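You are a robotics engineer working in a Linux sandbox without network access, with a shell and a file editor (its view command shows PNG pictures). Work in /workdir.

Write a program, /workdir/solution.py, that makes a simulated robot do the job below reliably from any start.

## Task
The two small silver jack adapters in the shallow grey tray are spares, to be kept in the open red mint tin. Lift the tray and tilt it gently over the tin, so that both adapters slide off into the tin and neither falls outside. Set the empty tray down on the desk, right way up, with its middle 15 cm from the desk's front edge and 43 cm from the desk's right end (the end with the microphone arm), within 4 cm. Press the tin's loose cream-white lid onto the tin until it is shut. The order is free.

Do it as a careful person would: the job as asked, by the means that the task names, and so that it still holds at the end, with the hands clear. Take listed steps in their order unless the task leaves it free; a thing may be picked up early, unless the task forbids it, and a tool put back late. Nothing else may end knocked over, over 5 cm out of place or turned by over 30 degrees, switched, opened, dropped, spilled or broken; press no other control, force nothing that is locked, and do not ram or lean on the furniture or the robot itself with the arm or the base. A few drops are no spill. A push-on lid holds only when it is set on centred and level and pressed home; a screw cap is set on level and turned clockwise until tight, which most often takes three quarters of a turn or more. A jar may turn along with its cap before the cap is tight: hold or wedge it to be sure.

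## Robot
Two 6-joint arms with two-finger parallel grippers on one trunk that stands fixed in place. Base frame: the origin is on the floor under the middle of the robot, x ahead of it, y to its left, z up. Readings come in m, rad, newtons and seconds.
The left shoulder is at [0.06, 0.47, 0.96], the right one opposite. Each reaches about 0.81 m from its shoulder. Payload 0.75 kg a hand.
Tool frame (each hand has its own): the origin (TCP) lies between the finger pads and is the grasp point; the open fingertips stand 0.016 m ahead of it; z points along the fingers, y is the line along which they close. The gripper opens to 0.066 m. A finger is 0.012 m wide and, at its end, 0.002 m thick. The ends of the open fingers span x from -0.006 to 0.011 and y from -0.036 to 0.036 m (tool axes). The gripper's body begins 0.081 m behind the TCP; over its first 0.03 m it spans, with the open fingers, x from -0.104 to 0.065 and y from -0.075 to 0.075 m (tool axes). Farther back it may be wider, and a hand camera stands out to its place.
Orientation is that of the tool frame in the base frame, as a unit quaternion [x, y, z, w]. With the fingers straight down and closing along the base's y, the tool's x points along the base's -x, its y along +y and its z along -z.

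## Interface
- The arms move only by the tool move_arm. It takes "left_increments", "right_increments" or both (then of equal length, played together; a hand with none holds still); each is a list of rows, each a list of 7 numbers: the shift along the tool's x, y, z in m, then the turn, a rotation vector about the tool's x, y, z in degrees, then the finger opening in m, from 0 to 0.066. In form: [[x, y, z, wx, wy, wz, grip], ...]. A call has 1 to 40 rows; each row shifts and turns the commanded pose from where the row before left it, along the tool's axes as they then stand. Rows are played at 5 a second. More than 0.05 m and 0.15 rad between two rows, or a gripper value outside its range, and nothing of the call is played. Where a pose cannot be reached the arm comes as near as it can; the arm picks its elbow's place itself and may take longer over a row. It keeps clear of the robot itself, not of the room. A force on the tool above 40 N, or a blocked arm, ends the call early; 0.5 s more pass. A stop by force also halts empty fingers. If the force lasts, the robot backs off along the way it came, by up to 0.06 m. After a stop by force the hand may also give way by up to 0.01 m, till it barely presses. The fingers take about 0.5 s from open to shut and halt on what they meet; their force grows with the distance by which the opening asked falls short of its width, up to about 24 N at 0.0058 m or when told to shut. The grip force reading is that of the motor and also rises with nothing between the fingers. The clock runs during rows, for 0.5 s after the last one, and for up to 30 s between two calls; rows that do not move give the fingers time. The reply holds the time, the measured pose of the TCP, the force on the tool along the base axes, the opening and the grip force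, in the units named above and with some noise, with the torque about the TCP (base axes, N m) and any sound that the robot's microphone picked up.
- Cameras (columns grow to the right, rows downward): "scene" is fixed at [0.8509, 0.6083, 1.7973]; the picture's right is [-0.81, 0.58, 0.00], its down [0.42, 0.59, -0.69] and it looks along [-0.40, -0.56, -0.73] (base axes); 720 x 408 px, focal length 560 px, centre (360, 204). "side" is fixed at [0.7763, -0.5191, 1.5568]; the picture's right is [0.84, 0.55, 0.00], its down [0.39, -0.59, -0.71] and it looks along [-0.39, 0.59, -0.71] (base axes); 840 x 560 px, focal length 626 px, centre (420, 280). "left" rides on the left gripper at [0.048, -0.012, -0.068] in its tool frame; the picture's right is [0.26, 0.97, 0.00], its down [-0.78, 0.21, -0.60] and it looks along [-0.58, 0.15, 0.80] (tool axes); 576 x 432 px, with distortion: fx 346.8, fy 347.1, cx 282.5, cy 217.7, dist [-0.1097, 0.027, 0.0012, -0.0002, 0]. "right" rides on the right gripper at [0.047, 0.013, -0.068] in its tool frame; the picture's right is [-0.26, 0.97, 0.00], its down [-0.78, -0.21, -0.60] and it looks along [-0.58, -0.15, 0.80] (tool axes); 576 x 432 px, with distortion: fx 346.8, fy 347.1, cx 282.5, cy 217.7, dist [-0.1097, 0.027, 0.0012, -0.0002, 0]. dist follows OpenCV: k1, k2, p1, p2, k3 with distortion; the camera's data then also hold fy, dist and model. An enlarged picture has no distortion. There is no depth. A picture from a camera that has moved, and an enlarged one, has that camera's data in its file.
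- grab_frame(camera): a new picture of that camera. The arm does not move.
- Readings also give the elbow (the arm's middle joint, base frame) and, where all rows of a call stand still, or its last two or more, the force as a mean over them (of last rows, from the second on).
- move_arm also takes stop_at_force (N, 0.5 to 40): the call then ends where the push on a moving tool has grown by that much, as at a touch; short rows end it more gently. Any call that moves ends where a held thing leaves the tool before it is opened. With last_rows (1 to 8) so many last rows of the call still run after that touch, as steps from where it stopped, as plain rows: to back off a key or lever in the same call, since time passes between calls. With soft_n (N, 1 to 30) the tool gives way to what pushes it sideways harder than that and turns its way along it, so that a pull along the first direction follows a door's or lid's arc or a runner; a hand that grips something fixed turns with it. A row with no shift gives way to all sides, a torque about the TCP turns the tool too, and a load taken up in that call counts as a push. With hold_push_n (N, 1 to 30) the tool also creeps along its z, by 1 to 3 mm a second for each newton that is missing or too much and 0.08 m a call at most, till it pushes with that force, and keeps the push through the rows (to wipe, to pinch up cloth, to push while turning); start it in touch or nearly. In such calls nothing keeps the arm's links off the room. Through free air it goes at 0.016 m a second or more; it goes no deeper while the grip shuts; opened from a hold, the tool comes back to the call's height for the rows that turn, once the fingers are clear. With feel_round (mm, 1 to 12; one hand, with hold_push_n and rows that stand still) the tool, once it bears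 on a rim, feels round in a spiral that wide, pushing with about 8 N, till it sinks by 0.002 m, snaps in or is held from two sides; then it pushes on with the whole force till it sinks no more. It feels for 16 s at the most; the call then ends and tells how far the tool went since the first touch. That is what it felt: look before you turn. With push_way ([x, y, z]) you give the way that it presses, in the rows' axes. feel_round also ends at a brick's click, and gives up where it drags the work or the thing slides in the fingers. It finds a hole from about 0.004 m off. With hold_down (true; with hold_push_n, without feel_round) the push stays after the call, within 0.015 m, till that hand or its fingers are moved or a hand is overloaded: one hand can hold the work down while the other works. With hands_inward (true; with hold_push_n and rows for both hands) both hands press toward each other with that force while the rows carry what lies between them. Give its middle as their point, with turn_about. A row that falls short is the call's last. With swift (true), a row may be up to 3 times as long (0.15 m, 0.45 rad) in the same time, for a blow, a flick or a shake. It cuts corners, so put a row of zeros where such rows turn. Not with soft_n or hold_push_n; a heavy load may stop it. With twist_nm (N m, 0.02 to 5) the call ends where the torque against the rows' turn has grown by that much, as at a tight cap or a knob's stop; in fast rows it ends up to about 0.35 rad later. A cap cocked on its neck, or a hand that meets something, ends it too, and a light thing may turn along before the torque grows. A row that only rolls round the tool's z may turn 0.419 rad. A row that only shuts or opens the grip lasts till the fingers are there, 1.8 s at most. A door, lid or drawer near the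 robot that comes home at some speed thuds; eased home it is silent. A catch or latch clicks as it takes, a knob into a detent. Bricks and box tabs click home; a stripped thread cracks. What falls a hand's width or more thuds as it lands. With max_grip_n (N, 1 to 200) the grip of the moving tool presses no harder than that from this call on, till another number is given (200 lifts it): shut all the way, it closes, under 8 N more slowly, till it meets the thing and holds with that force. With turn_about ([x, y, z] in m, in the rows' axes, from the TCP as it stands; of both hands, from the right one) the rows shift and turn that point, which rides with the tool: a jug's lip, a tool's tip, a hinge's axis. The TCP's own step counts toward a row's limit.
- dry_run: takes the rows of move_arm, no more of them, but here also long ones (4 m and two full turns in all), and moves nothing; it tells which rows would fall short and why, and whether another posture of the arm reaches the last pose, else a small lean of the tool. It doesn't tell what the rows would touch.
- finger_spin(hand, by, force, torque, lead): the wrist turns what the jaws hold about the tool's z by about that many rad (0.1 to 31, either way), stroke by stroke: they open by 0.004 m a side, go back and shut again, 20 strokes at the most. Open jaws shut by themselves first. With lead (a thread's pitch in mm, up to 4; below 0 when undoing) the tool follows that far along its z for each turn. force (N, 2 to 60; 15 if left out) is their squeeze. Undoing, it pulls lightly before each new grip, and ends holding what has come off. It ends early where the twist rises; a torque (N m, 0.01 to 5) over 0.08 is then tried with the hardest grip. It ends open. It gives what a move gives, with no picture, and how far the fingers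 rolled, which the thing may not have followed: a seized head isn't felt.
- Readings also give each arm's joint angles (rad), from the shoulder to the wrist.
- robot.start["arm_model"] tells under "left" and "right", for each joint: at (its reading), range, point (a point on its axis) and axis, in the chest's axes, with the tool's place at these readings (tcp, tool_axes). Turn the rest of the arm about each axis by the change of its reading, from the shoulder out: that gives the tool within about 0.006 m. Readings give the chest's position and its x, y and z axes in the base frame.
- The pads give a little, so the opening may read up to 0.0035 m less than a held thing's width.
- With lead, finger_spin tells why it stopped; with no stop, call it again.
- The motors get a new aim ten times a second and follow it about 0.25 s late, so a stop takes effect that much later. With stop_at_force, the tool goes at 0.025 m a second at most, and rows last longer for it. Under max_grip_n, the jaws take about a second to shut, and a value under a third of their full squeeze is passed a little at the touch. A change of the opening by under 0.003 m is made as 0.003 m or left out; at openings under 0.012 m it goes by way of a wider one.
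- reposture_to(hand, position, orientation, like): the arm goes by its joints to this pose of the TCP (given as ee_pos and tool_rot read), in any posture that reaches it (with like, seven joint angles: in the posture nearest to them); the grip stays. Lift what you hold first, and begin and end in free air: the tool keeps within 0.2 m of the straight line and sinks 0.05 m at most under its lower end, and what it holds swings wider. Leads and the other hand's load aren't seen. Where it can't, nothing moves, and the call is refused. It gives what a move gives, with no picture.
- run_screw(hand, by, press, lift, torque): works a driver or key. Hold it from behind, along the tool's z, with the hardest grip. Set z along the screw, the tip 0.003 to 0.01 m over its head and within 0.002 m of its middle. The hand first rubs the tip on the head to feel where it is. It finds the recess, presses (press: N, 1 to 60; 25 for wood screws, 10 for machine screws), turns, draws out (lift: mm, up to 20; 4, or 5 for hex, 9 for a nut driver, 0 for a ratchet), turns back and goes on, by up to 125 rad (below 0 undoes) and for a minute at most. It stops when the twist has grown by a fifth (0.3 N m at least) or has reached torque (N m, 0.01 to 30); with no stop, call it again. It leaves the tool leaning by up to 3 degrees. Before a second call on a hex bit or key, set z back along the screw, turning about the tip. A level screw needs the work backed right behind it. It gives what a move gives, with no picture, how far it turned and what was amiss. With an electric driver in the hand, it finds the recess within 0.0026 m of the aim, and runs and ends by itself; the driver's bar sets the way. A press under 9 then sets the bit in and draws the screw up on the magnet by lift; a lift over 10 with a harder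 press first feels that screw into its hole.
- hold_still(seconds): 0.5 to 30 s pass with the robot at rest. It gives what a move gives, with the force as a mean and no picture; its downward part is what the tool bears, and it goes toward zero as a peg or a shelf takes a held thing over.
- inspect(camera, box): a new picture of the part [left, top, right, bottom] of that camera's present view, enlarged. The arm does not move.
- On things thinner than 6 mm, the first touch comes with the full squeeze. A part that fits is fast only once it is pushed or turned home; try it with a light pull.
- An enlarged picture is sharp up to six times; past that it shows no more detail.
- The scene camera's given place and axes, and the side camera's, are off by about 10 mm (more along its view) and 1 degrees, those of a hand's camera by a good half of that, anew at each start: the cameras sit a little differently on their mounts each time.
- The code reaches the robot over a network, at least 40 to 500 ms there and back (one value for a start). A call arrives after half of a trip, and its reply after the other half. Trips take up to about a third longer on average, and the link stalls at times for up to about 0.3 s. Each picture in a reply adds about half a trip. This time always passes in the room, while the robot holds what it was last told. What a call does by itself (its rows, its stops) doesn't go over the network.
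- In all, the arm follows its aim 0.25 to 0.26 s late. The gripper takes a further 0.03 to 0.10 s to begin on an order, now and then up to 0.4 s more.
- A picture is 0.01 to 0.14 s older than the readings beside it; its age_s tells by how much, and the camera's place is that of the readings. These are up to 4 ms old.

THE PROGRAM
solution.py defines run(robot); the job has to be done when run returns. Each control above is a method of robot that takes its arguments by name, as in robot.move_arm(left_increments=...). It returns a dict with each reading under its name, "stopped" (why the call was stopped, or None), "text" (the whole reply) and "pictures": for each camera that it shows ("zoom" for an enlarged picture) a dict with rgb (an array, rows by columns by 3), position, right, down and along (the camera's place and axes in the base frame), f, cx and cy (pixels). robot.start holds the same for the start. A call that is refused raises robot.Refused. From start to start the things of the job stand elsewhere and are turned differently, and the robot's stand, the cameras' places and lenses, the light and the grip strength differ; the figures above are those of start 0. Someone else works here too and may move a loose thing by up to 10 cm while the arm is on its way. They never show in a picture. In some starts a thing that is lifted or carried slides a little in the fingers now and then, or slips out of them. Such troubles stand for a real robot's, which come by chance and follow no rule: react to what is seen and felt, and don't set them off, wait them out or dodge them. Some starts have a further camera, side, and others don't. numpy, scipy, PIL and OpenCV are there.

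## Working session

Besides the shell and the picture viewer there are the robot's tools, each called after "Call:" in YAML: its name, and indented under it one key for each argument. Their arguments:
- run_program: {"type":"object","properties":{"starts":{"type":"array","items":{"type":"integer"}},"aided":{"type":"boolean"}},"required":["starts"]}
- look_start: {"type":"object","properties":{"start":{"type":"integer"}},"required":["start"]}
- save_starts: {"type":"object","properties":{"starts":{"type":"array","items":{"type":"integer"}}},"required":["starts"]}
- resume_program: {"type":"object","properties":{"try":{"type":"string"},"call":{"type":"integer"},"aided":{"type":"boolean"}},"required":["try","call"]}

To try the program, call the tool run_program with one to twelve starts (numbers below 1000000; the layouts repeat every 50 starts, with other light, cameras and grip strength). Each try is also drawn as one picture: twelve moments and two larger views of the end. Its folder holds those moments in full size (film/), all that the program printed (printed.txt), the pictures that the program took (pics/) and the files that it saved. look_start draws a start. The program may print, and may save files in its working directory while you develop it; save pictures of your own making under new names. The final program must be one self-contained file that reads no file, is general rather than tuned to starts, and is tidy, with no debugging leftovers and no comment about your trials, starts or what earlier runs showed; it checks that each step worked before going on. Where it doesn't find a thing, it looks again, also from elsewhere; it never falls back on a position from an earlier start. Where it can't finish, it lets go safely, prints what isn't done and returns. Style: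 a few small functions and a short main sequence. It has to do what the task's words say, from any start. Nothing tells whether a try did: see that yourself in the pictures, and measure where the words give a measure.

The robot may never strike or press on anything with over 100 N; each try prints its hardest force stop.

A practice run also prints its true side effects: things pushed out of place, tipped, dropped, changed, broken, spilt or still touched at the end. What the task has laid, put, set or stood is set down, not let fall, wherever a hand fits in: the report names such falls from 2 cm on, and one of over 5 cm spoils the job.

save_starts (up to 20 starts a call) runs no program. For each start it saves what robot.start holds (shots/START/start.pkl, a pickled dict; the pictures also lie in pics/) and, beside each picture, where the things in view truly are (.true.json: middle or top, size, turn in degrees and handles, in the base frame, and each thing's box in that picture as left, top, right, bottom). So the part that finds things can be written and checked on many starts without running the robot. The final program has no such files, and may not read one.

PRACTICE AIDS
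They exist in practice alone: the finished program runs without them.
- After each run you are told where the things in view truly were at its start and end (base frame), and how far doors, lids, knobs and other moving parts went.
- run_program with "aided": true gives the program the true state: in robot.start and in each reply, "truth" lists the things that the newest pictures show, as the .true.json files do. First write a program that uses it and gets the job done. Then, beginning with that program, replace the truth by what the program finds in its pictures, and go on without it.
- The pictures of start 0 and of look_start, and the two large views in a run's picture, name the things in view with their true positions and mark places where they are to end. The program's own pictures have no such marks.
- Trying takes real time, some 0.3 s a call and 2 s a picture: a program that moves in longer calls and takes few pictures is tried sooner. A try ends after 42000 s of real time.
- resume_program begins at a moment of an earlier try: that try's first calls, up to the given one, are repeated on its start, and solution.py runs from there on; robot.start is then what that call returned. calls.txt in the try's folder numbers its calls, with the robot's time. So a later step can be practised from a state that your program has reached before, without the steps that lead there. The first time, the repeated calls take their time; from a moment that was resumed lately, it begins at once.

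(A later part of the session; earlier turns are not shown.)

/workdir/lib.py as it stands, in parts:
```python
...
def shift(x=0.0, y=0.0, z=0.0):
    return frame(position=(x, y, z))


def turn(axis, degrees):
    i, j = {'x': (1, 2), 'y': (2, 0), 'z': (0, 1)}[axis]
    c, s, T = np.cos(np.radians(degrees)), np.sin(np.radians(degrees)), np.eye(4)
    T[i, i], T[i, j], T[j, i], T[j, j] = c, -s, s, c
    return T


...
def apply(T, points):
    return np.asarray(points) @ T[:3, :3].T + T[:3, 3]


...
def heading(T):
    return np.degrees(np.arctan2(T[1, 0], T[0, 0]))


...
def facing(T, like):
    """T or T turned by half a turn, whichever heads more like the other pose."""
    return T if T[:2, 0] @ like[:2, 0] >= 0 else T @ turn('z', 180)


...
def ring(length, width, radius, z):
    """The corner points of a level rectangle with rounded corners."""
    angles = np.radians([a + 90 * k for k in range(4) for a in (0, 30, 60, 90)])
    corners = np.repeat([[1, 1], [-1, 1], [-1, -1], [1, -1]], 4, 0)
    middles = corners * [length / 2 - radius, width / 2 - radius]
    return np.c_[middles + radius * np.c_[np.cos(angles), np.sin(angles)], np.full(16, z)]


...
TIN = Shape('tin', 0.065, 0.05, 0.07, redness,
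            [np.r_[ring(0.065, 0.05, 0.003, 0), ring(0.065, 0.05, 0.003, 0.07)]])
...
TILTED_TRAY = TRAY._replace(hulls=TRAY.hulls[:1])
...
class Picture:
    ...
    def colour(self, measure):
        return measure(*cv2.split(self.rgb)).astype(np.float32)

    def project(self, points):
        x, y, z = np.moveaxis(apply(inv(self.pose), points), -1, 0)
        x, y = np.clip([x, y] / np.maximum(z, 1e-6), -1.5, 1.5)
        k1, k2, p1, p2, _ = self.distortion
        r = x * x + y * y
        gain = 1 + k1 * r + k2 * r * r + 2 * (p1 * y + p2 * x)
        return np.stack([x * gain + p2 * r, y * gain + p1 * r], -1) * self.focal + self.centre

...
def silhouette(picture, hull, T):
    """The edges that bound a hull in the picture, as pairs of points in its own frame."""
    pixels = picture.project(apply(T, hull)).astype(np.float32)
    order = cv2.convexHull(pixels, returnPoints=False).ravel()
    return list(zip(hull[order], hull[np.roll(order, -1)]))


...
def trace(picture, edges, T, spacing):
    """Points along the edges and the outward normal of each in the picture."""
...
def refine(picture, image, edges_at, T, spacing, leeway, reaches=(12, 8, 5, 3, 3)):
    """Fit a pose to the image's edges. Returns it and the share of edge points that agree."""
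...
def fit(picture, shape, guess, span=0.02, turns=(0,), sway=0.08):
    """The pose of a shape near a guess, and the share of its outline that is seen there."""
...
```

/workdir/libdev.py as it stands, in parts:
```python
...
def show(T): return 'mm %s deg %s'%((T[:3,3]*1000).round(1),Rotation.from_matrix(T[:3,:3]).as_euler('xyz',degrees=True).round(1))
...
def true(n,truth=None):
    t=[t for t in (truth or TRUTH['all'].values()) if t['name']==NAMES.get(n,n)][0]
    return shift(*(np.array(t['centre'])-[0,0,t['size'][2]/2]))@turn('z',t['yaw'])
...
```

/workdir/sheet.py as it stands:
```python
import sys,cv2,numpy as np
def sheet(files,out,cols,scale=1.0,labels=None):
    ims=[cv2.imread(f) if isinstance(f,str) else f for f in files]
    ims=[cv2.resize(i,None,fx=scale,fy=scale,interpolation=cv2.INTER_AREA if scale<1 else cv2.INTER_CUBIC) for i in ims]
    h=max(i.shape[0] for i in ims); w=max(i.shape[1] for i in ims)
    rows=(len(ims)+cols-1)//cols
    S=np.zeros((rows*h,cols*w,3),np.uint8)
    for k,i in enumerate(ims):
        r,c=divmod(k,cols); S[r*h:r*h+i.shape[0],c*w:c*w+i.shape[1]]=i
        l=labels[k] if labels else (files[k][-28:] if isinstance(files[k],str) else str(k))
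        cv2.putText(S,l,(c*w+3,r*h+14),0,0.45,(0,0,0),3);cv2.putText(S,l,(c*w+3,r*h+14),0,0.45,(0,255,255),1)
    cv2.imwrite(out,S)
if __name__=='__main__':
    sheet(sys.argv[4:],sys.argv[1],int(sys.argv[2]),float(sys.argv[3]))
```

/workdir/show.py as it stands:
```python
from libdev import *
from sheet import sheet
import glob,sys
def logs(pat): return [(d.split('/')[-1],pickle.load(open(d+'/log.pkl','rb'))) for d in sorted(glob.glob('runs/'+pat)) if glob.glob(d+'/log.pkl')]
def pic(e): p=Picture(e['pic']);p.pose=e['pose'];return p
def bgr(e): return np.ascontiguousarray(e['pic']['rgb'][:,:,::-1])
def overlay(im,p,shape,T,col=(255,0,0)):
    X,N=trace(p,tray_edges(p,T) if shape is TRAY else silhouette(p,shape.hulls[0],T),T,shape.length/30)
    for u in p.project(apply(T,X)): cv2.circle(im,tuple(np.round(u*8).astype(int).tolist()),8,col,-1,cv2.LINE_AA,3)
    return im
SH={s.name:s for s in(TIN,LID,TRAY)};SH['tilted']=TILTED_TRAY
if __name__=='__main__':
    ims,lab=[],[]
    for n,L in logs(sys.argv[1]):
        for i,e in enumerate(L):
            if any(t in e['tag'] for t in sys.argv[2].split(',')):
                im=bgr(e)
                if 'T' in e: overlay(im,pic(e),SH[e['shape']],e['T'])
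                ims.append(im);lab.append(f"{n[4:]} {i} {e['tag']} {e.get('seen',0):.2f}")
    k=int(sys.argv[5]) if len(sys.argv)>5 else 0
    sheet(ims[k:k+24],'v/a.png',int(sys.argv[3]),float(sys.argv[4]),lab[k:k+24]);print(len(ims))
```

```bash
cd /workdir; echo == 0; awk '$1>=97 && $1<=130' runs/033_start0/trace.txt | cut -c1-120; awk '($1>=100 && $1<=110)||($1>=123&&$1<=131)||($1>=216&&$1<=224)' runs/033_start0/moves.txt | cut -c1-200; echo == 36; awk '$1>=105 && $1<=180' runs/033_start36/trace.txt | cut -c1-120| grep -v "tilt_tray tin"
```

```text
== 0
97 #20 examine tin 0.97 417,-13,792/-1,-0,-92 G -7,8,-8 E 3,-3,-8/-0
101 #21 examine tray 0.71 491,-295,795/2,-2,67 G -3,-3,-5 E 0,2,-5/-2
103 #22 take tray 0.46 487,-290,775/2,-3,67 G -4,5,-21 E -4,7,-25/-2
106 move TROUBLE the right arm stopped: stopped in row 1 (right hand): the force on the tool passed its limit at 48 N (t
106 touch_down TROUBLE the right arm stopped: stopped in row 1 (right hand): the force on the tool passed its limit at 4
106 take TROUBLE the right arm stopped: stopped in row 1 (right hand): the force on the tool passed its limit at 48 N (t
106 pour TROUBLE the right arm stopped: stopped in row 1 (right hand): the force on the tool passed its limit at 48 N (t
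113 #23 measure_desk tray 0.75 475,-259,785/3,-1,70 G 5,3,-15 E -22,26,-15/1
115 #25 marks -0.0037599999999999474
115 DESK 332,-695,800/0,0,2 tray rel 158,430,0/0,0,68 true 157,434
119 #26 examine tin 0.96 417,-13,792/-1,-0,-92 G -3,3,-8 E 3,-3,-8/-0
123 #27 examine tray 0.72 497,-283,795/2,-2,67 G -2,-3,-5 E 0,2,-5/-2
125 #28 take tray 0.39 494,-278,783/2,-3,67 G -3,5,-12 E -3,7,-17/-2
129 touch right 1,1,17 8
130 grip right 0.0024
130 took tray right lean 25 to 461,-15,947/-65,0,88
102 r take<g<pour pose 472.7,-368.1,872.8 cmd-pose 3,-3,-2 F [-23, -2, 0] q [7, 35, 0, 78, 16, 89, 25] lag [-0.1, 0.7, -1.0, -0.6, 0.4, 0.7] w 0.0308
104 r nudge<settle<touch_down pose 465.9,-362.0,821.2 cmd-pose -6,0,-16 F [7, -3, 21] q [7, 39, 0, 83, 16, 81, 23] lag [0.5, 1.4, 1.1, -0.5, -1.5, 0.7] w 0.0298
105 r nudge<settle<touch_down pose 466.1,-361.7,820.8 cmd-pose -9,0,-25 F [13, -5, 32] q [7, 38, 0, 84, 16, 80, 23] lag [0.8, 2.4, 1.3, -1.2, -2.1, 1.5] w 0.0293
107 r set_fingers<let_go<clear pose 466.7,-361.9,821.6 cmd-pose 0,0,-0 F [4, 0, 2] q [7, 38, 0, 84, 16, 80, 23] lag [0.0, 0.0, -0.0, 0.0, -0.0, 0.0] w 0.0554
108 r let_go<clear<attempt pose 468.1,-364.6,859.3 cmd-pose 6,-2,15 F [-4, 0, -9] q [7, 36, 0, 80, 16, 87, 25] lag [-0.3, -1.4, -1.1, -0.0, 0.8, 0.2] w 0.0554
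109 r park<<lambda><clear pose 372.6,-377.6,929.3 cmd-pose -1,0,3 F [15, 3, 1] q [17, -11, 0, 131, -2, 42, 5] lag [-0.0, -0.9, 0.5, 0.3, -0.5, -0.9] w 0.066
110 r park<<lambda><clear pose 219.9,-282.3,966.3 cmd-pose 0,2,4 F [8, 7, -6] q [53, -28, 0, 136, -5, 58, 14] lag [-0.2, -0.3, -0.4, 0.7, -0.0, -0.3] w 0.066
124 r take<g<pour pose 481.0,-358.4,873.9 cmd-pose 1,-0,-3 F [-23, -2, -1] q [8, 37, 0, 75, 15, 91, 27] lag [-0.2, 0.5, -0.2, 0.2, -0.1, 0.3] w 0.03
126 r nudge<settle<touch_down pose 471.4,-349.9,822.1 cmd-pose -4,1,-8 F [10, 0, 10] q [9, 40, 0, 81, 16, 81, 26] lag [0.0, 0.9, 0.3, 0.5, -0.1, -0.3] w 0.0298
127 r nudge<sink<touch_down pose 471.5,-349.0,821.7 cmd-pose -5,1,-11 F [4, -1, 12] q [9, 40, 0, 81, 17, 81, 25] lag [0.1, 1.3, 0.5, 0.2, -0.3, -0.2] w 0.0298
128 r nudge<sink<touch_down pose 471.5,-349.1,821.5 cmd-pose -6,-1,-15 F [-3, -2, 14] q [9, 40, 0, 81, 17, 81, 25] lag [0.2, 1.7, 0.5, -0.4, -0.5, 0.3] w 0.0299
129 r touch_down<g<take pose 471.3,-349.1,821.7 cmd-pose -4,0,-7 F [-11, -2, 8] q [9, 40, 0, 81, 17, 81, 25] lag [0.2, 0.7, 0.4, -0.1, -0.3, 0.1] w 0.0301
130 r set_fingers<grip<g pose 471.0,-348.5,822.0 cmd-pose -3,-0,-7 F [-7, -2, 8] q [9, 40, 0, 81, 17, 81, 25] lag [0.1, 0.8, 0.3, -0.2, -0.2, -0.1] w 0.0024
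131 l tilt_tray<pour<g pose 372.2,191.7,1042.6 cmd-pose 3,-0,3 F [-12, 5, -5] q [30, -4, 0, 104, 29, 59, -74] lag [0.1, 0.3, -0.9, 0.3, 0.4, -0.2] w 0.066
216 l touch_down<g<take pose 501.5,122.1,820.3 cmd-pose -2,2,-3 F [-12, 7, 4] q [32, 44, 0, 72, 23, 56, -71] lag [0.0, 0.1, 0.2, 0.4, 0.3, -0.9] w 0.066
217 l set_fingers<grip<g pose 501.5,122.1,820.1 cmd-pose -2,2,-3 F [-2, 1, 6] q [32, 44, 0, 72, 23, 56, -70] lag [-0.0, 0.1, 0.2, 0.6, 0.3, -0.8] w 0.052
218 l nudge<settle<lift pose 499.0,123.8,835.0 cmd-pose 6,-2,28 F [4, -1, -9] q [32, 43, 0, 70, 23, 59, -69] lag [0.0, -2.7, -0.2, 0.3, -0.0, -0.2] w 0.052
219 l nudge<settle<lift pose 502.4,121.1,846.6 cmd-pose 5,-2,27 F [5, -2, -7] q [32, 42, 0, 70, 23, 58, -69] lag [0.0, -2.6, -0.3, 0.2, 0.2, -0.1] w 0.052
220 l lift<shut_tin<attempt pose 502.5,120.8,847.1 cmd-pose 4,-2,26 F [3, -2, -7] q [32, 42, 0, 70, 23, 58, -69] lag [0.0, -2.6, -0.1, 0.2, 0.1, -0.1] w 0.052
222 l shut_tin<attempt<g pose 416.2,14.0,906.8 cmd-pose 1,-1,1 F [-15, 17, -2] q [47, 39, 0, 63, 17, 65, -52] lag [0.0, 0.4, -1.0, 0.1, 0.7, -0.3] w 0.052
== 36
107 #24 examine tray 0.75 496,-168,800/-4,1,64 G -8,-8,-0 E 4,9,-0/4
109 #25 take tray 0.43 494,-182,774/-3,-0,63 G -2,-14,-25 E 2,-6,-26/3
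115 touch right 3,0,14 4
116 grip right 0.0024
116 took tray right lean 25 to 482,-9,947/-65,0,75
126 POUR 65 41 tin 431,6 lip 8,-5 gap 6 ad ['-19,-11,87', '7,-19,92']
128 #28 tilt_tray tilted 0.60 475,-10,896/-61,-1,73 G -5,-14,-35 E -8,-10,-14/2
132 POUR 70 48 tin 431,6 lip 25,-6 gap 32 ad ['-1,-13,112', '25,-19,119']
134 #30 tilt_tray tilted 0.56 477,6,926/-68,-4,75 G 0,-6,-4 E -8,-10,-15/1
137 POUR 78 57 tin 431,6 lip 28,-6 gap 20 ad ['-1,-13,102', '26,-18,108']
139 #32 tilt_tray tilted 0.56 470,24,929/-76,-2,75 G -0,15,6 E -11,3,-6/2
142 POUR 86 66 tin 431,6 lip 11,-14 gap 5 ad ['-16,-20,85', '10,-25,92']
144 #34 tilt_tray tilted 0.52 468,9,916/-83,-2,74 G 3,-2,-1 E -10,5,-8/2
147 POUR 93 76 tin 431,6 lip 11,-15 gap 5 ad ['-16,-20,84', '10,-24,92']
149 #36 tilt_tray tilted 0.49 461,17,922/-92,-2,74 G 0,5,3 E -12,12,-2/1
152 POUR 100 83 tin 431,6 lip 6,-18 gap 2 ad ['-22,-23,79', '5,-26,87']
154 #38 tilt_tray tilted 0.43 456,13,921/-97,-1,74 G 3,-2,1 E -11,12,-1/1
157 POUR 107 92 tin 431,7 lip 3,-19 gap 2 ad ['-23,-24,78', '1,10,8']
159 #40 tilt_tray tilted 0.46 458,11,910/-102,-3,75 G 9,-5,-12 E -4,10,-13/1
162 POUR 114 102 tin 431,7 lip 8,-12 gap 8 ad ['-19,-18,85', '1,10,8']
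164 #42 tilt_tray tilted 0.45 456,8,920/-110,-3,76 G 15,-10,0 E 8,-2,-11/1
167 POUR 120 111 tin 431,9 lip 13,-2 gap 8 ad ['2,14,8', '5,-12,8']
169 #44 tilt_tray tilted 0.58 439,26,919/-115,-3,76 G 2,5,-2 E 7,4,-11/1
180 touch right 2,1,17 29
```

```bash
cd /workdir; python3 - <<'E'
from show import *
ims=[];lab=[]
for run,idx in (('033_start18',(57,58,65,66)),('033_start38',(54,55)),('033_start36',(28,38))):
    L=logs(run)[0][1]
    for i in idx:
        e=L[i];im=bgr(e);overlay(im,pic(e),SH[e['shape']],e['T']);ims.append(im);lab.append(f"{run[4:]} {i} {e['seen']:.2f}")
sheet(ims,'v/a.png',4,.75,lab)
E
```

```text
(no output)
```

View /workdir/v/a.png

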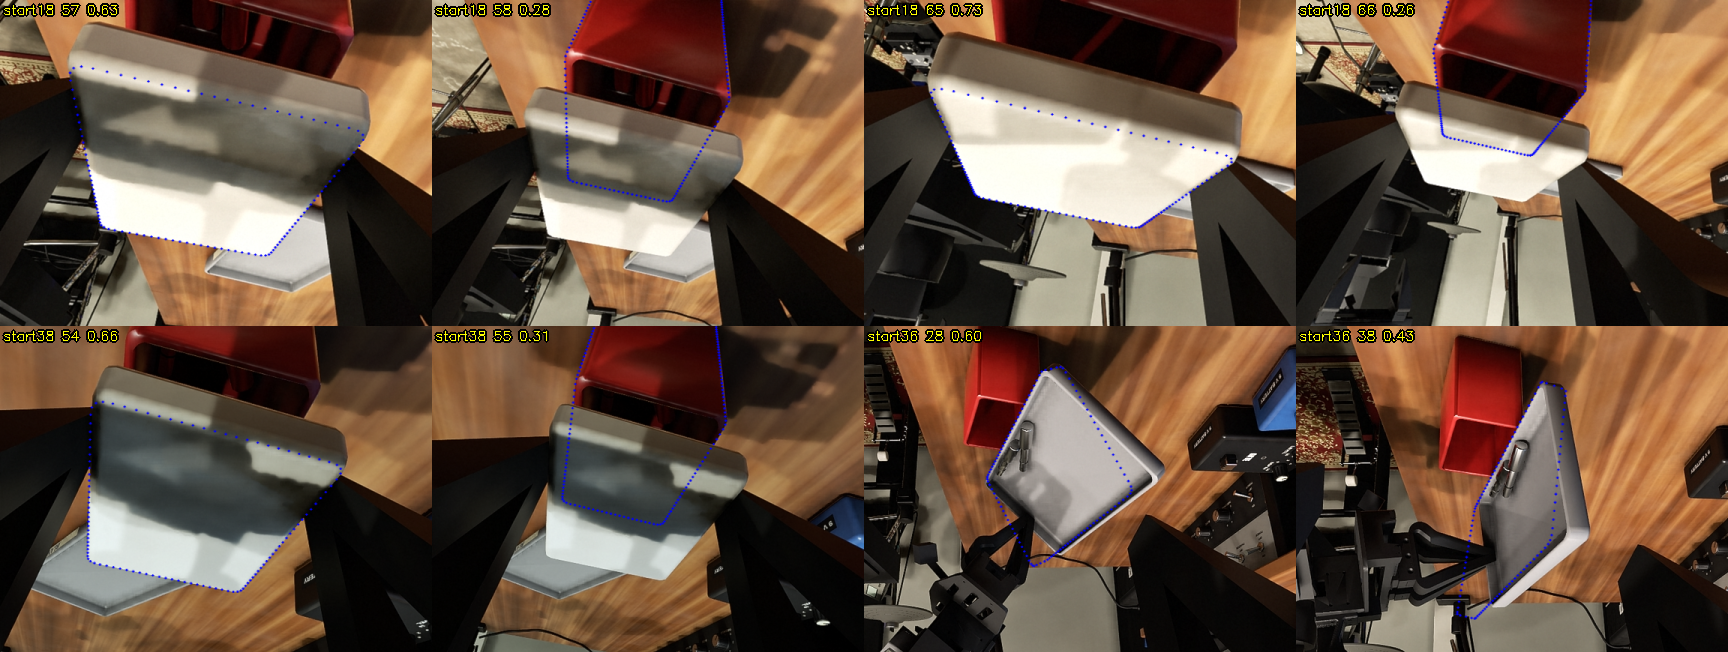

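```bash
cd /workdir; cat > t26.py <<'E'
from show import *
def red2(r,g,b): return (r-1.6*g+0.6*np.minimum(b,g))/(0.3*r+70)
def rim_edges(p,T,w=.002):
    return silhouette(p,TIN.hulls[0],T)+[(b,a) for a,b in silhouette(p,ring(.065-2*w,.05-2*w,.002,.07),T)]
R={0:[],1:[],2:[]};ims=[];lab=[]
for n,L in logs('0[123]*'):
    if n<'015': continue
    for i,e in enumerate(L):
        if not(e['tag']=='shut_tin' and e['shape']=='tin' and L[i-1]['shape']=='lid'): continue
        l=L[i-1];p=pic(e);lid=l['T']
        if not l.get('last') or not e.get('last'): continue
        try: tt=facing(true('tin',e['last']),e['T']);tl=facing(true('lid',l['last']),lid)
        except IndexError: continue
        tl=shift(z=.006)@tl;mt=inv(tt)@tl;out=[]
        Ts=[(e['T'],e['seen'])]
        for col in (redness,red2):
            Ts.append(refine(p,p.colour(col),lambda T:rim_edges(p,T),e['T'],.065/48,(.03,.03,.03,.08,.08,.08),(8,5,3,3)))
        for k,(T,q) in enumerate(Ts):
            m=inv(T)@lid@shift(z=.006);d=np.r_[(m-mt)[:3,3]*1000,heading(m)-heading(mt)];R[k].append(d);out.append('%.2f %4.1f %4.1f %4.1f %4.1f'%(q,*d))
        if n>'028': print(n[1:],i,' | '.join(out))
        im=bgr(e);X,_=trace(p,rim_edges(p,T),T,.002)
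        for u in p.project(apply(T,X)): cv2.circle(im,tuple(np.round(u*8).astype(int).tolist()),8,(255,255,0),-1,cv2.LINE_AA,3)
        ims.append(im[:260]);lab.append(n[1:]+' %d'%i)
for k in R: a=np.array(R[k]);print(k,len(a),'mean',a.mean(0).round(2),'sd',a.std(0).round(2),'max',np.abs(a).max(0).round(1))
sheet(ims[::max(len(ims)//9,1)][:9],'v/a.png',3,.9,lab[::max(len(ims)//9,1)][:9])
E
python3 t26.py
```

```text
28_start20 52 0.49 -0.7 -0.4 -0.9 -0.1 | 0.36 -0.6  0.1 -1.0 -1.4 | 0.33 -0.7 -0.2 -0.8 -0.8
28_start20 54 0.38 -1.5 -0.1 -0.4  0.3 | 0.30 -1.3  0.2 -0.5 -0.2 | 0.30 -1.1  0.0  0.1 -0.0
33_start0 57 0.47 -3.7 -1.1 -2.0 -0.7 | 0.30 -3.8 -1.1 -2.0 -0.7 | 0.28 -2.8 -0.6 -3.0 -0.7
33_start0 59 0.34 -0.9 -1.0 -0.3  0.1 | 0.27 -0.8 -1.0 -0.3  0.2 | 0.29 -0.4 -1.1 -0.0  0.1
33_start0 61 0.34 -0.7 -0.7  0.0  0.8 | 0.27 -1.0 -0.3  0.1 -0.1 | 0.27 -0.7 -0.3  0.3 -0.2
33_start0 63 0.38 -1.1 -1.2 -0.5  0.7 | 0.31 -1.2 -1.0 -0.6  0.3 | 0.31 -0.9 -1.1 -0.2  0.3
33_start18 56 0.33  0.7  0.9 -0.5  0.7 | 0.27  1.5  0.5 -0.6  0.0 | 0.32  1.6  0.4 -0.9  0.1
33_start18 58 0.28  1.6  0.8 -0.7  0.4 | 0.24  1.9  0.6 -0.2 -0.7 | 0.28  2.5  0.1 -1.2 -0.8
33_start18 64 0.31  3.7  0.3 -1.3  0.1 | 0.26  3.9  0.3 -1.3  0.0 | 0.30  3.6  0.2 -1.2 -0.3
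33_start18 66 0.26  2.0  0.5 -0.6  0.2 | 0.24  1.2  0.4 -0.2  0.6 | 0.26  1.5  0.5 -0.2 -0.3
33_start18 76 0.33 -1.6  0.4 -0.8 -0.6 | 0.27 -1.0 -0.1 -0.6 -2.4 | 0.33 -0.1  0.1 -1.3 -1.0
33_start18 78 0.28  0.7  0.2 -0.2 -0.4 | 0.23  0.8 -0.6 -0.1 -2.2 | 0.28  1.5 -0.3 -0.7 -1.2
33_start18 88 0.31 -0.6  0.9 -0.1 -0.1 | 0.26  0.9  1.0 -0.4 -0.4 | 0.31  0.9  0.8 -0.5 -0.2
33_start18 90 0.29 -0.6  1.4 -0.7 -0.2 | 0.25  0.5  1.1 -1.0 -0.9 | 0.28  0.5  1.1 -1.3 -0.7
33_start36 54 0.36  2.4  0.5 -0.3 -0.0 | 0.30  4.7  0.4 -0.8 -0.6 | 0.28  2.1  0.2 -0.4 -0.4
33_start36 56 0.32  1.7  0.1 -1.0  0.4 | 0.27  1.5 -0.0 -1.0  0.0 | 0.29  1.9  0.1 -1.3  0.4
33_start38 51 0.31 -1.1  0.7 -0.8  0.8 | 0.26 -0.3  0.7 -0.8  1.0 | 0.27 -0.6  0.8 -0.8  0.7
33_start38 53 0.33  1.0  1.6 -1.6  2.4 | 0.28  0.7  1.0 -1.8  1.2 | 0.29  0.6  0.7 -1.6  1.1
33_start38 55 0.31  1.3  1.4 -1.5  2.9 | 0.27  0.9  0.5 -0.8  0.7 | 0.27  1.3  0.3 -1.6  0.4
0 38 mean [ 0.14  0.07 -0.97  0.11] sd [1.5  0.69 0.7  0.79] max [3.7 1.6 3.1 2.9]
1 38 mean [ 0.36  0.01 -0.9  -0.21] sd [1.69 0.57 0.69 0.78] max [4.7 1.1 3.  2.4]
2 38 mean [ 0.41  0.01 -1.33 -0.09] sd [1.57 0.5  0.99 0.73] max [3.6 1.1 3.6 3.1]
```

View /workdir/v/a.png

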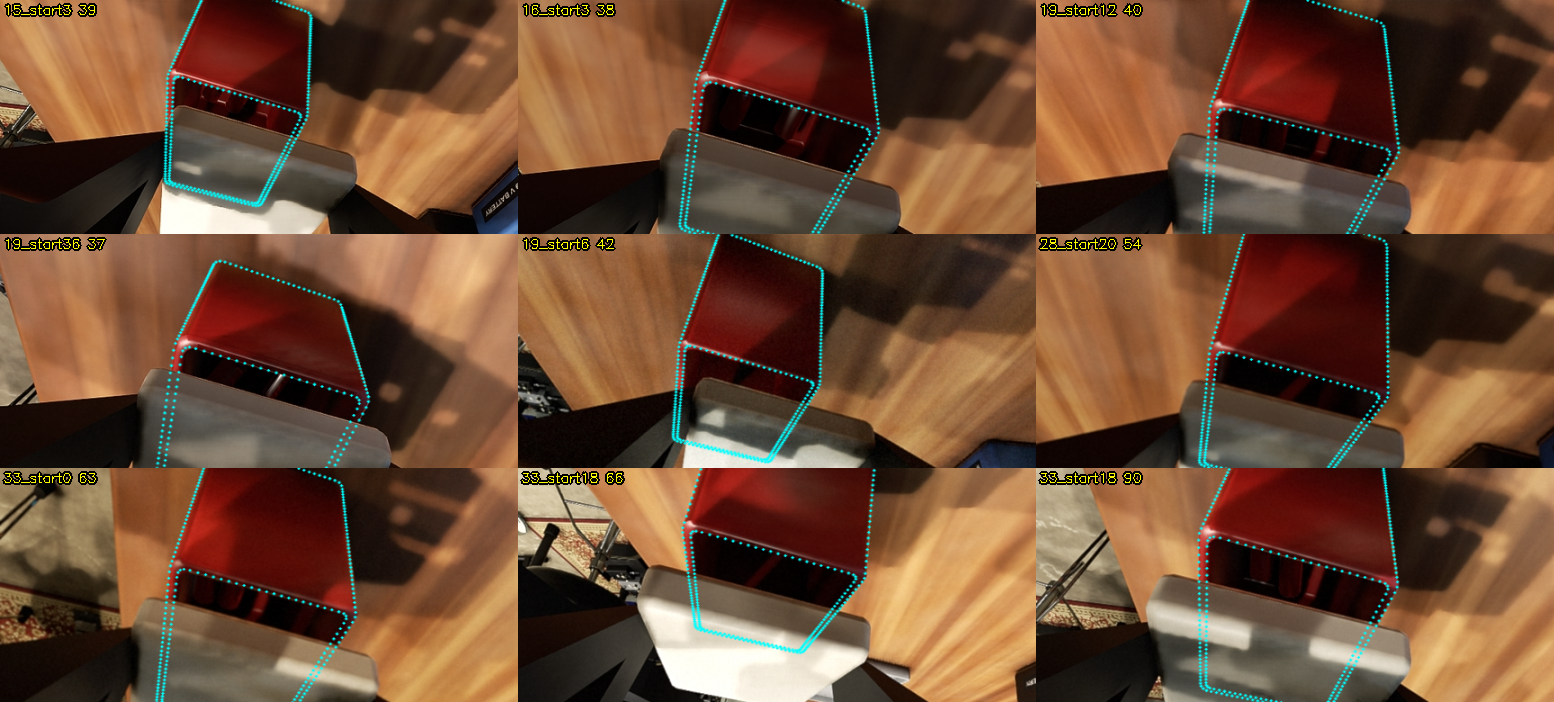

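```bash
cd /workdir; cat > t27.py <<'E'
from show import *
R={0:[],1:[],2:[]}
for n,L in logs('0[123]*'):
    if n<'015': continue
    for i,e in enumerate(L):
        if e['tag']=='take' and e['shape']=='lid': up=inv(shift(*e['T'][:3,3]))@e['T']@turn('z',-heading(e['T']))
        if not(e['tag']=='shut_tin' and e['shape']=='tin' and L[i-1]['shape']=='lid'): continue
        l=L[i-1];p=pic(e);lid=l['T']
        if not l.get('last') or not e.get('last'): continue
        try: tt=facing(true('tin',e['last']),e['T']);tl=facing(true('lid',l['last']),lid)
        except IndexError: continue
        tl=shift(z=.006)@tl;mt=inv(tt)@tl;out=[]
        Ts=[(e['T'],e['seen'])]
        g=shift(*e['guess'][:3,3])@up@turn('z',heading(e['guess']))
        for sway in (.02,.008):
            Ts.append(refine(p,p.colour(redness),lambda T:silhouette(p,TIN.hulls[0],T),shift(*(e['T']@shift(z=.05))[:3,3])@up@turn('z',heading(e['T']))@shift(z=-.05),.065/48,(.03,.03,.03,sway,sway,.08)))
        for k,(T,q) in enumerate(Ts):
            m=inv(T)@lid@shift(z=.006);d=np.r_[(m-mt)[:3,3]*1000,heading(m)-heading(mt)];R[k].append(d);out.append('%.2f %4.1f %4.1f %4.1f %4.1f'%(q,*d))
        if n>'033': print(n[1:],i,' | '.join(out),(mt[:3,3]*1000).round())
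for k in R: a=np.array(R[k]);print(k,len(a),'mean',a.mean(0).round(2),'sd',a.std(0).round(2),'max',np.abs(a).max(0).round(1))
L=logs('033_start36')[0][1]
for i,e in enumerate(L):
    if e['shape']=='tilted' and i<36:
        for a in (0,12,24):
            T,q=fit(pic(e),TILTED_TRAY,e['guess']@turn('x',a),e['span']);print(i,a,'%.2f'%q,show(T))
E
python3 t27.py
```

```text
33_start0 57 0.47 -3.7 -1.1 -2.0 -0.7 | 0.46 -3.5 -1.0 -2.2 -0.6 | 0.46 -3.5 -0.4 -3.0 -0.5 [ 39. -13.  93.]
33_start0 59 0.34 -0.9 -1.0 -0.3  0.1 | 0.33 -1.8 -1.5 -0.8  1.1 | 0.33 -2.1 -1.3 -0.9  0.7 [ 4.  1. 94.]
33_start0 61 0.34 -0.7 -0.7  0.0  0.8 | 0.34 -1.6 -0.6 -0.4  0.7 | 0.34 -2.1 -0.7 -0.7  0.9 [ 0. -3. 94.]
33_start0 63 0.38 -1.1 -1.2 -0.5  0.7 | 0.37 -1.6 -1.3 -0.7  0.8 | 0.34 -2.2 -1.3 -1.2  1.0 [ 2.  2. 93.]
33_start18 56 0.33  0.7  0.9 -0.5  0.7 | 0.31  2.2  1.7 -1.2  1.1 | 0.32  2.8  1.6 -1.7  1.4 [-4. -2. 99.]
33_start18 58 0.28  1.6  0.8 -0.7  0.4 | 0.26  2.7  1.4 -1.7  0.3 | 0.28  3.1  1.2 -2.1  0.4 [ 0. -1. 92.]
33_start18 64 0.31  3.7  0.3 -1.3  0.1 | 0.31  4.4  0.5 -1.5  0.0 | 0.30  4.4  1.0 -1.4 -0.2 [-6. -5. 95.]
33_start18 66 0.26  2.0  0.5 -0.6  0.2 | 0.26  2.5  0.8 -0.9 -0.1 | 0.25  2.3  1.1 -0.9 -0.2 [-3. -2. 91.]
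33_start18 76 0.33 -1.6  0.4 -0.8 -0.6 | 0.31  0.2  1.0 -1.5 -1.2 | 0.33  0.8  1.1 -2.2 -0.1 [-2. -1. 97.]
33_start18 78 0.28  0.7  0.2 -0.2 -0.4 | 0.26  1.9  0.8 -1.1 -0.5 | 0.28  2.3  0.7 -1.6 -0.1 [ 2. -1. 91.]
33_start18 88 0.31 -0.6  0.9 -0.1 -0.1 | 0.30  1.3  2.0 -1.1  0.2 | 0.31  1.8  1.7 -1.5  0.6 [-1. -0. 98.]
33_start18 90 0.29 -0.6  1.4 -0.7 -0.2 | 0.27  0.9  2.2 -1.8 -0.2 | 0.27  1.2  1.9 -2.1 -0.1 [ 1. -2. 92.]
33_start36 54 0.36  2.4  0.5 -0.3 -0.0 | 0.34  3.0  0.2 -0.5 -0.2 | 0.34  3.1  0.2 -0.6 -0.3 [-8. 10. 96.]
33_start36 56 0.32  1.7  0.1 -1.0  0.4 | 0.30  2.5  0.1 -1.8  0.5 | 0.29  2.7  0.1 -1.9  0.5 [-1. -0. 90.]
33_start38 51 0.31 -1.1  0.7 -0.8  0.8 | 0.30 -1.6  0.3 -0.6  0.6 | 0.30 -1.4  0.1 -0.7  0.5 [ -5.   1. 103.]
33_start38 53 0.33  1.0  1.6 -1.6  2.4 | 0.31 -0.1  0.4 -0.9  1.3 | 0.29 -0.1  0.4 -0.9  1.6 [ 2. -2. 91.]
33_start38 55 0.31  1.3  1.4 -1.5  2.9 | 0.29  0.7  1.0 -1.2  2.6 | 0.28  0.6  0.6 -1.1  2.3 [-2. -1. 95.]
0 38 mean [ 0.14  0.07 -0.97  0.11] sd [1.5  0.69 0.7  0.79] max [3.7 1.6 3.1 2.9]
1 38 mean [ 0.41  0.13 -1.17  0.09] sd [1.79 0.83 0.69 0.81] max [4.4 2.2 3.  2.6]
2 38 mean [ 0.35  0.16 -1.35  0.13] sd [2.21 0.75 0.99 0.83] max [4.4 1.9 4.4 2.3]Traceback (most recent call last):
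  File "/workdir/t27.py", line 23, in <module>
    if e['shape']=='tilted' and i<36:
       ~^^^^^^^^^
KeyError: 'shape'
```

```bash
cd /workdir; python3 - <<'E'
from show import *
for run in ('033_start36','033_start18'):
  L=logs(run)[0][1]
  for i,e in enumerate([e for e in L if e.get('shape')=='tilted'][:3]):
    print(run,i,[x['tilt'] for x in e['last'] if x['name']=='badge blank tray'])
    for a in (-12,0,12,24):
        T,q=fit(pic(e),TILTED_TRAY,e['guess']@turn('x',a),e['span']);print('  ',a,'%.2f'%q,show(T))
E
grep -c "snap" runs/0{19,2,3}*/trace.txt | grep -v ":0"
```

```text
033_start36 0 [41]
   -12 0.52 mm [468.2   0.9 908.4] deg [-71.9  -2.7  73.4]
   0 0.60 mm [475.  -10.4 896.3] deg [-61.2  -1.3  72.8]
   12 0.87 mm [483.2  -0.5 895.7] deg [-41.2  -1.6  73. ]
   24 0.92 mm [483.2  -1.2 895.3] deg [-39.8  -1.9  73.3]
033_start36 1 [48]
   -12 0.45 mm [467.2  16.3 938.9] deg [-80.3  -2.7  74.4]
   0 0.56 mm [477.4   6.  925.9] deg [-68.1  -4.   75. ]
   12 0.75 mm [487.1   2.  916.4] deg [-48.2  -2.3  74.2]
   24 0.82 mm [486.3  14.6 926.4] deg [-46.9  -4.2  75.2]
033_start36 2 [57]
   -12 0.39 mm [457.5  37.3 947.6] deg [-88.6  -4.3  76.4]
   0 0.56 mm [470.4  24.1 928.8] deg [-76.   -1.5  75.3]
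   12 0.73 mm [481.7  20.  920.3] deg [-58.2  -0.6  75. ]
   24 0.83 mm [482.4  18.1 919.1] deg [-56.   -0.5  75. ]
033_start18 0 [56]
   -12 0.56 mm [470.5  -9.7 951. ] deg [-72.7   5.6  87.8]
   0 0.54 mm [481.1  -9.3 937.5] deg [-61.5   5.7  87.7]
   12 0.74 mm [485.5 -26.2 932.8] deg [-53.4   7.1  87.1]
   24 0.56 mm [489.5 -34.2 928.2] deg [-42.1   5.9  87.7]
033_start18 1 [62]
   -12 0.59 mm [470.  -24.8 963. ] deg [-76.4   3.1  84. ]
   0 0.71 mm [480.9 -31.  954.1] deg [-61.3   4.5  83.2]
   12 0.71 mm [481.5 -31.3 953.7] deg [-59.7   4.3  83.3]
   24 0.59 mm [486.1 -32.4 948.9] deg [-46.7   3.2  84. ]
033_start18 2 [76]
   -12 0.53 mm [460.3 -13.1 949.4] deg [-84.9   2.3  84.9]
   0 0.83 mm [465.2  -2.  956.1] deg [-73.4   1.3  85.6]
   12 0.59 mm [471.2  -8.9 950.7] deg [-65.3   1.6  85.4]
   24 0.53 mm [477.4 -20.1 944.6] deg [-51.7   1.9  85.2]
runs/019_start12/trace.txt:1
runs/019_start36/trace.txt:1
runs/019_start6/trace.txt:1
runs/028_start20/trace.txt:1
runs/033_start0/trace.txt:1
runs/033_start36/trace.txt:1
runs/033_start38/trace.txt:1
```

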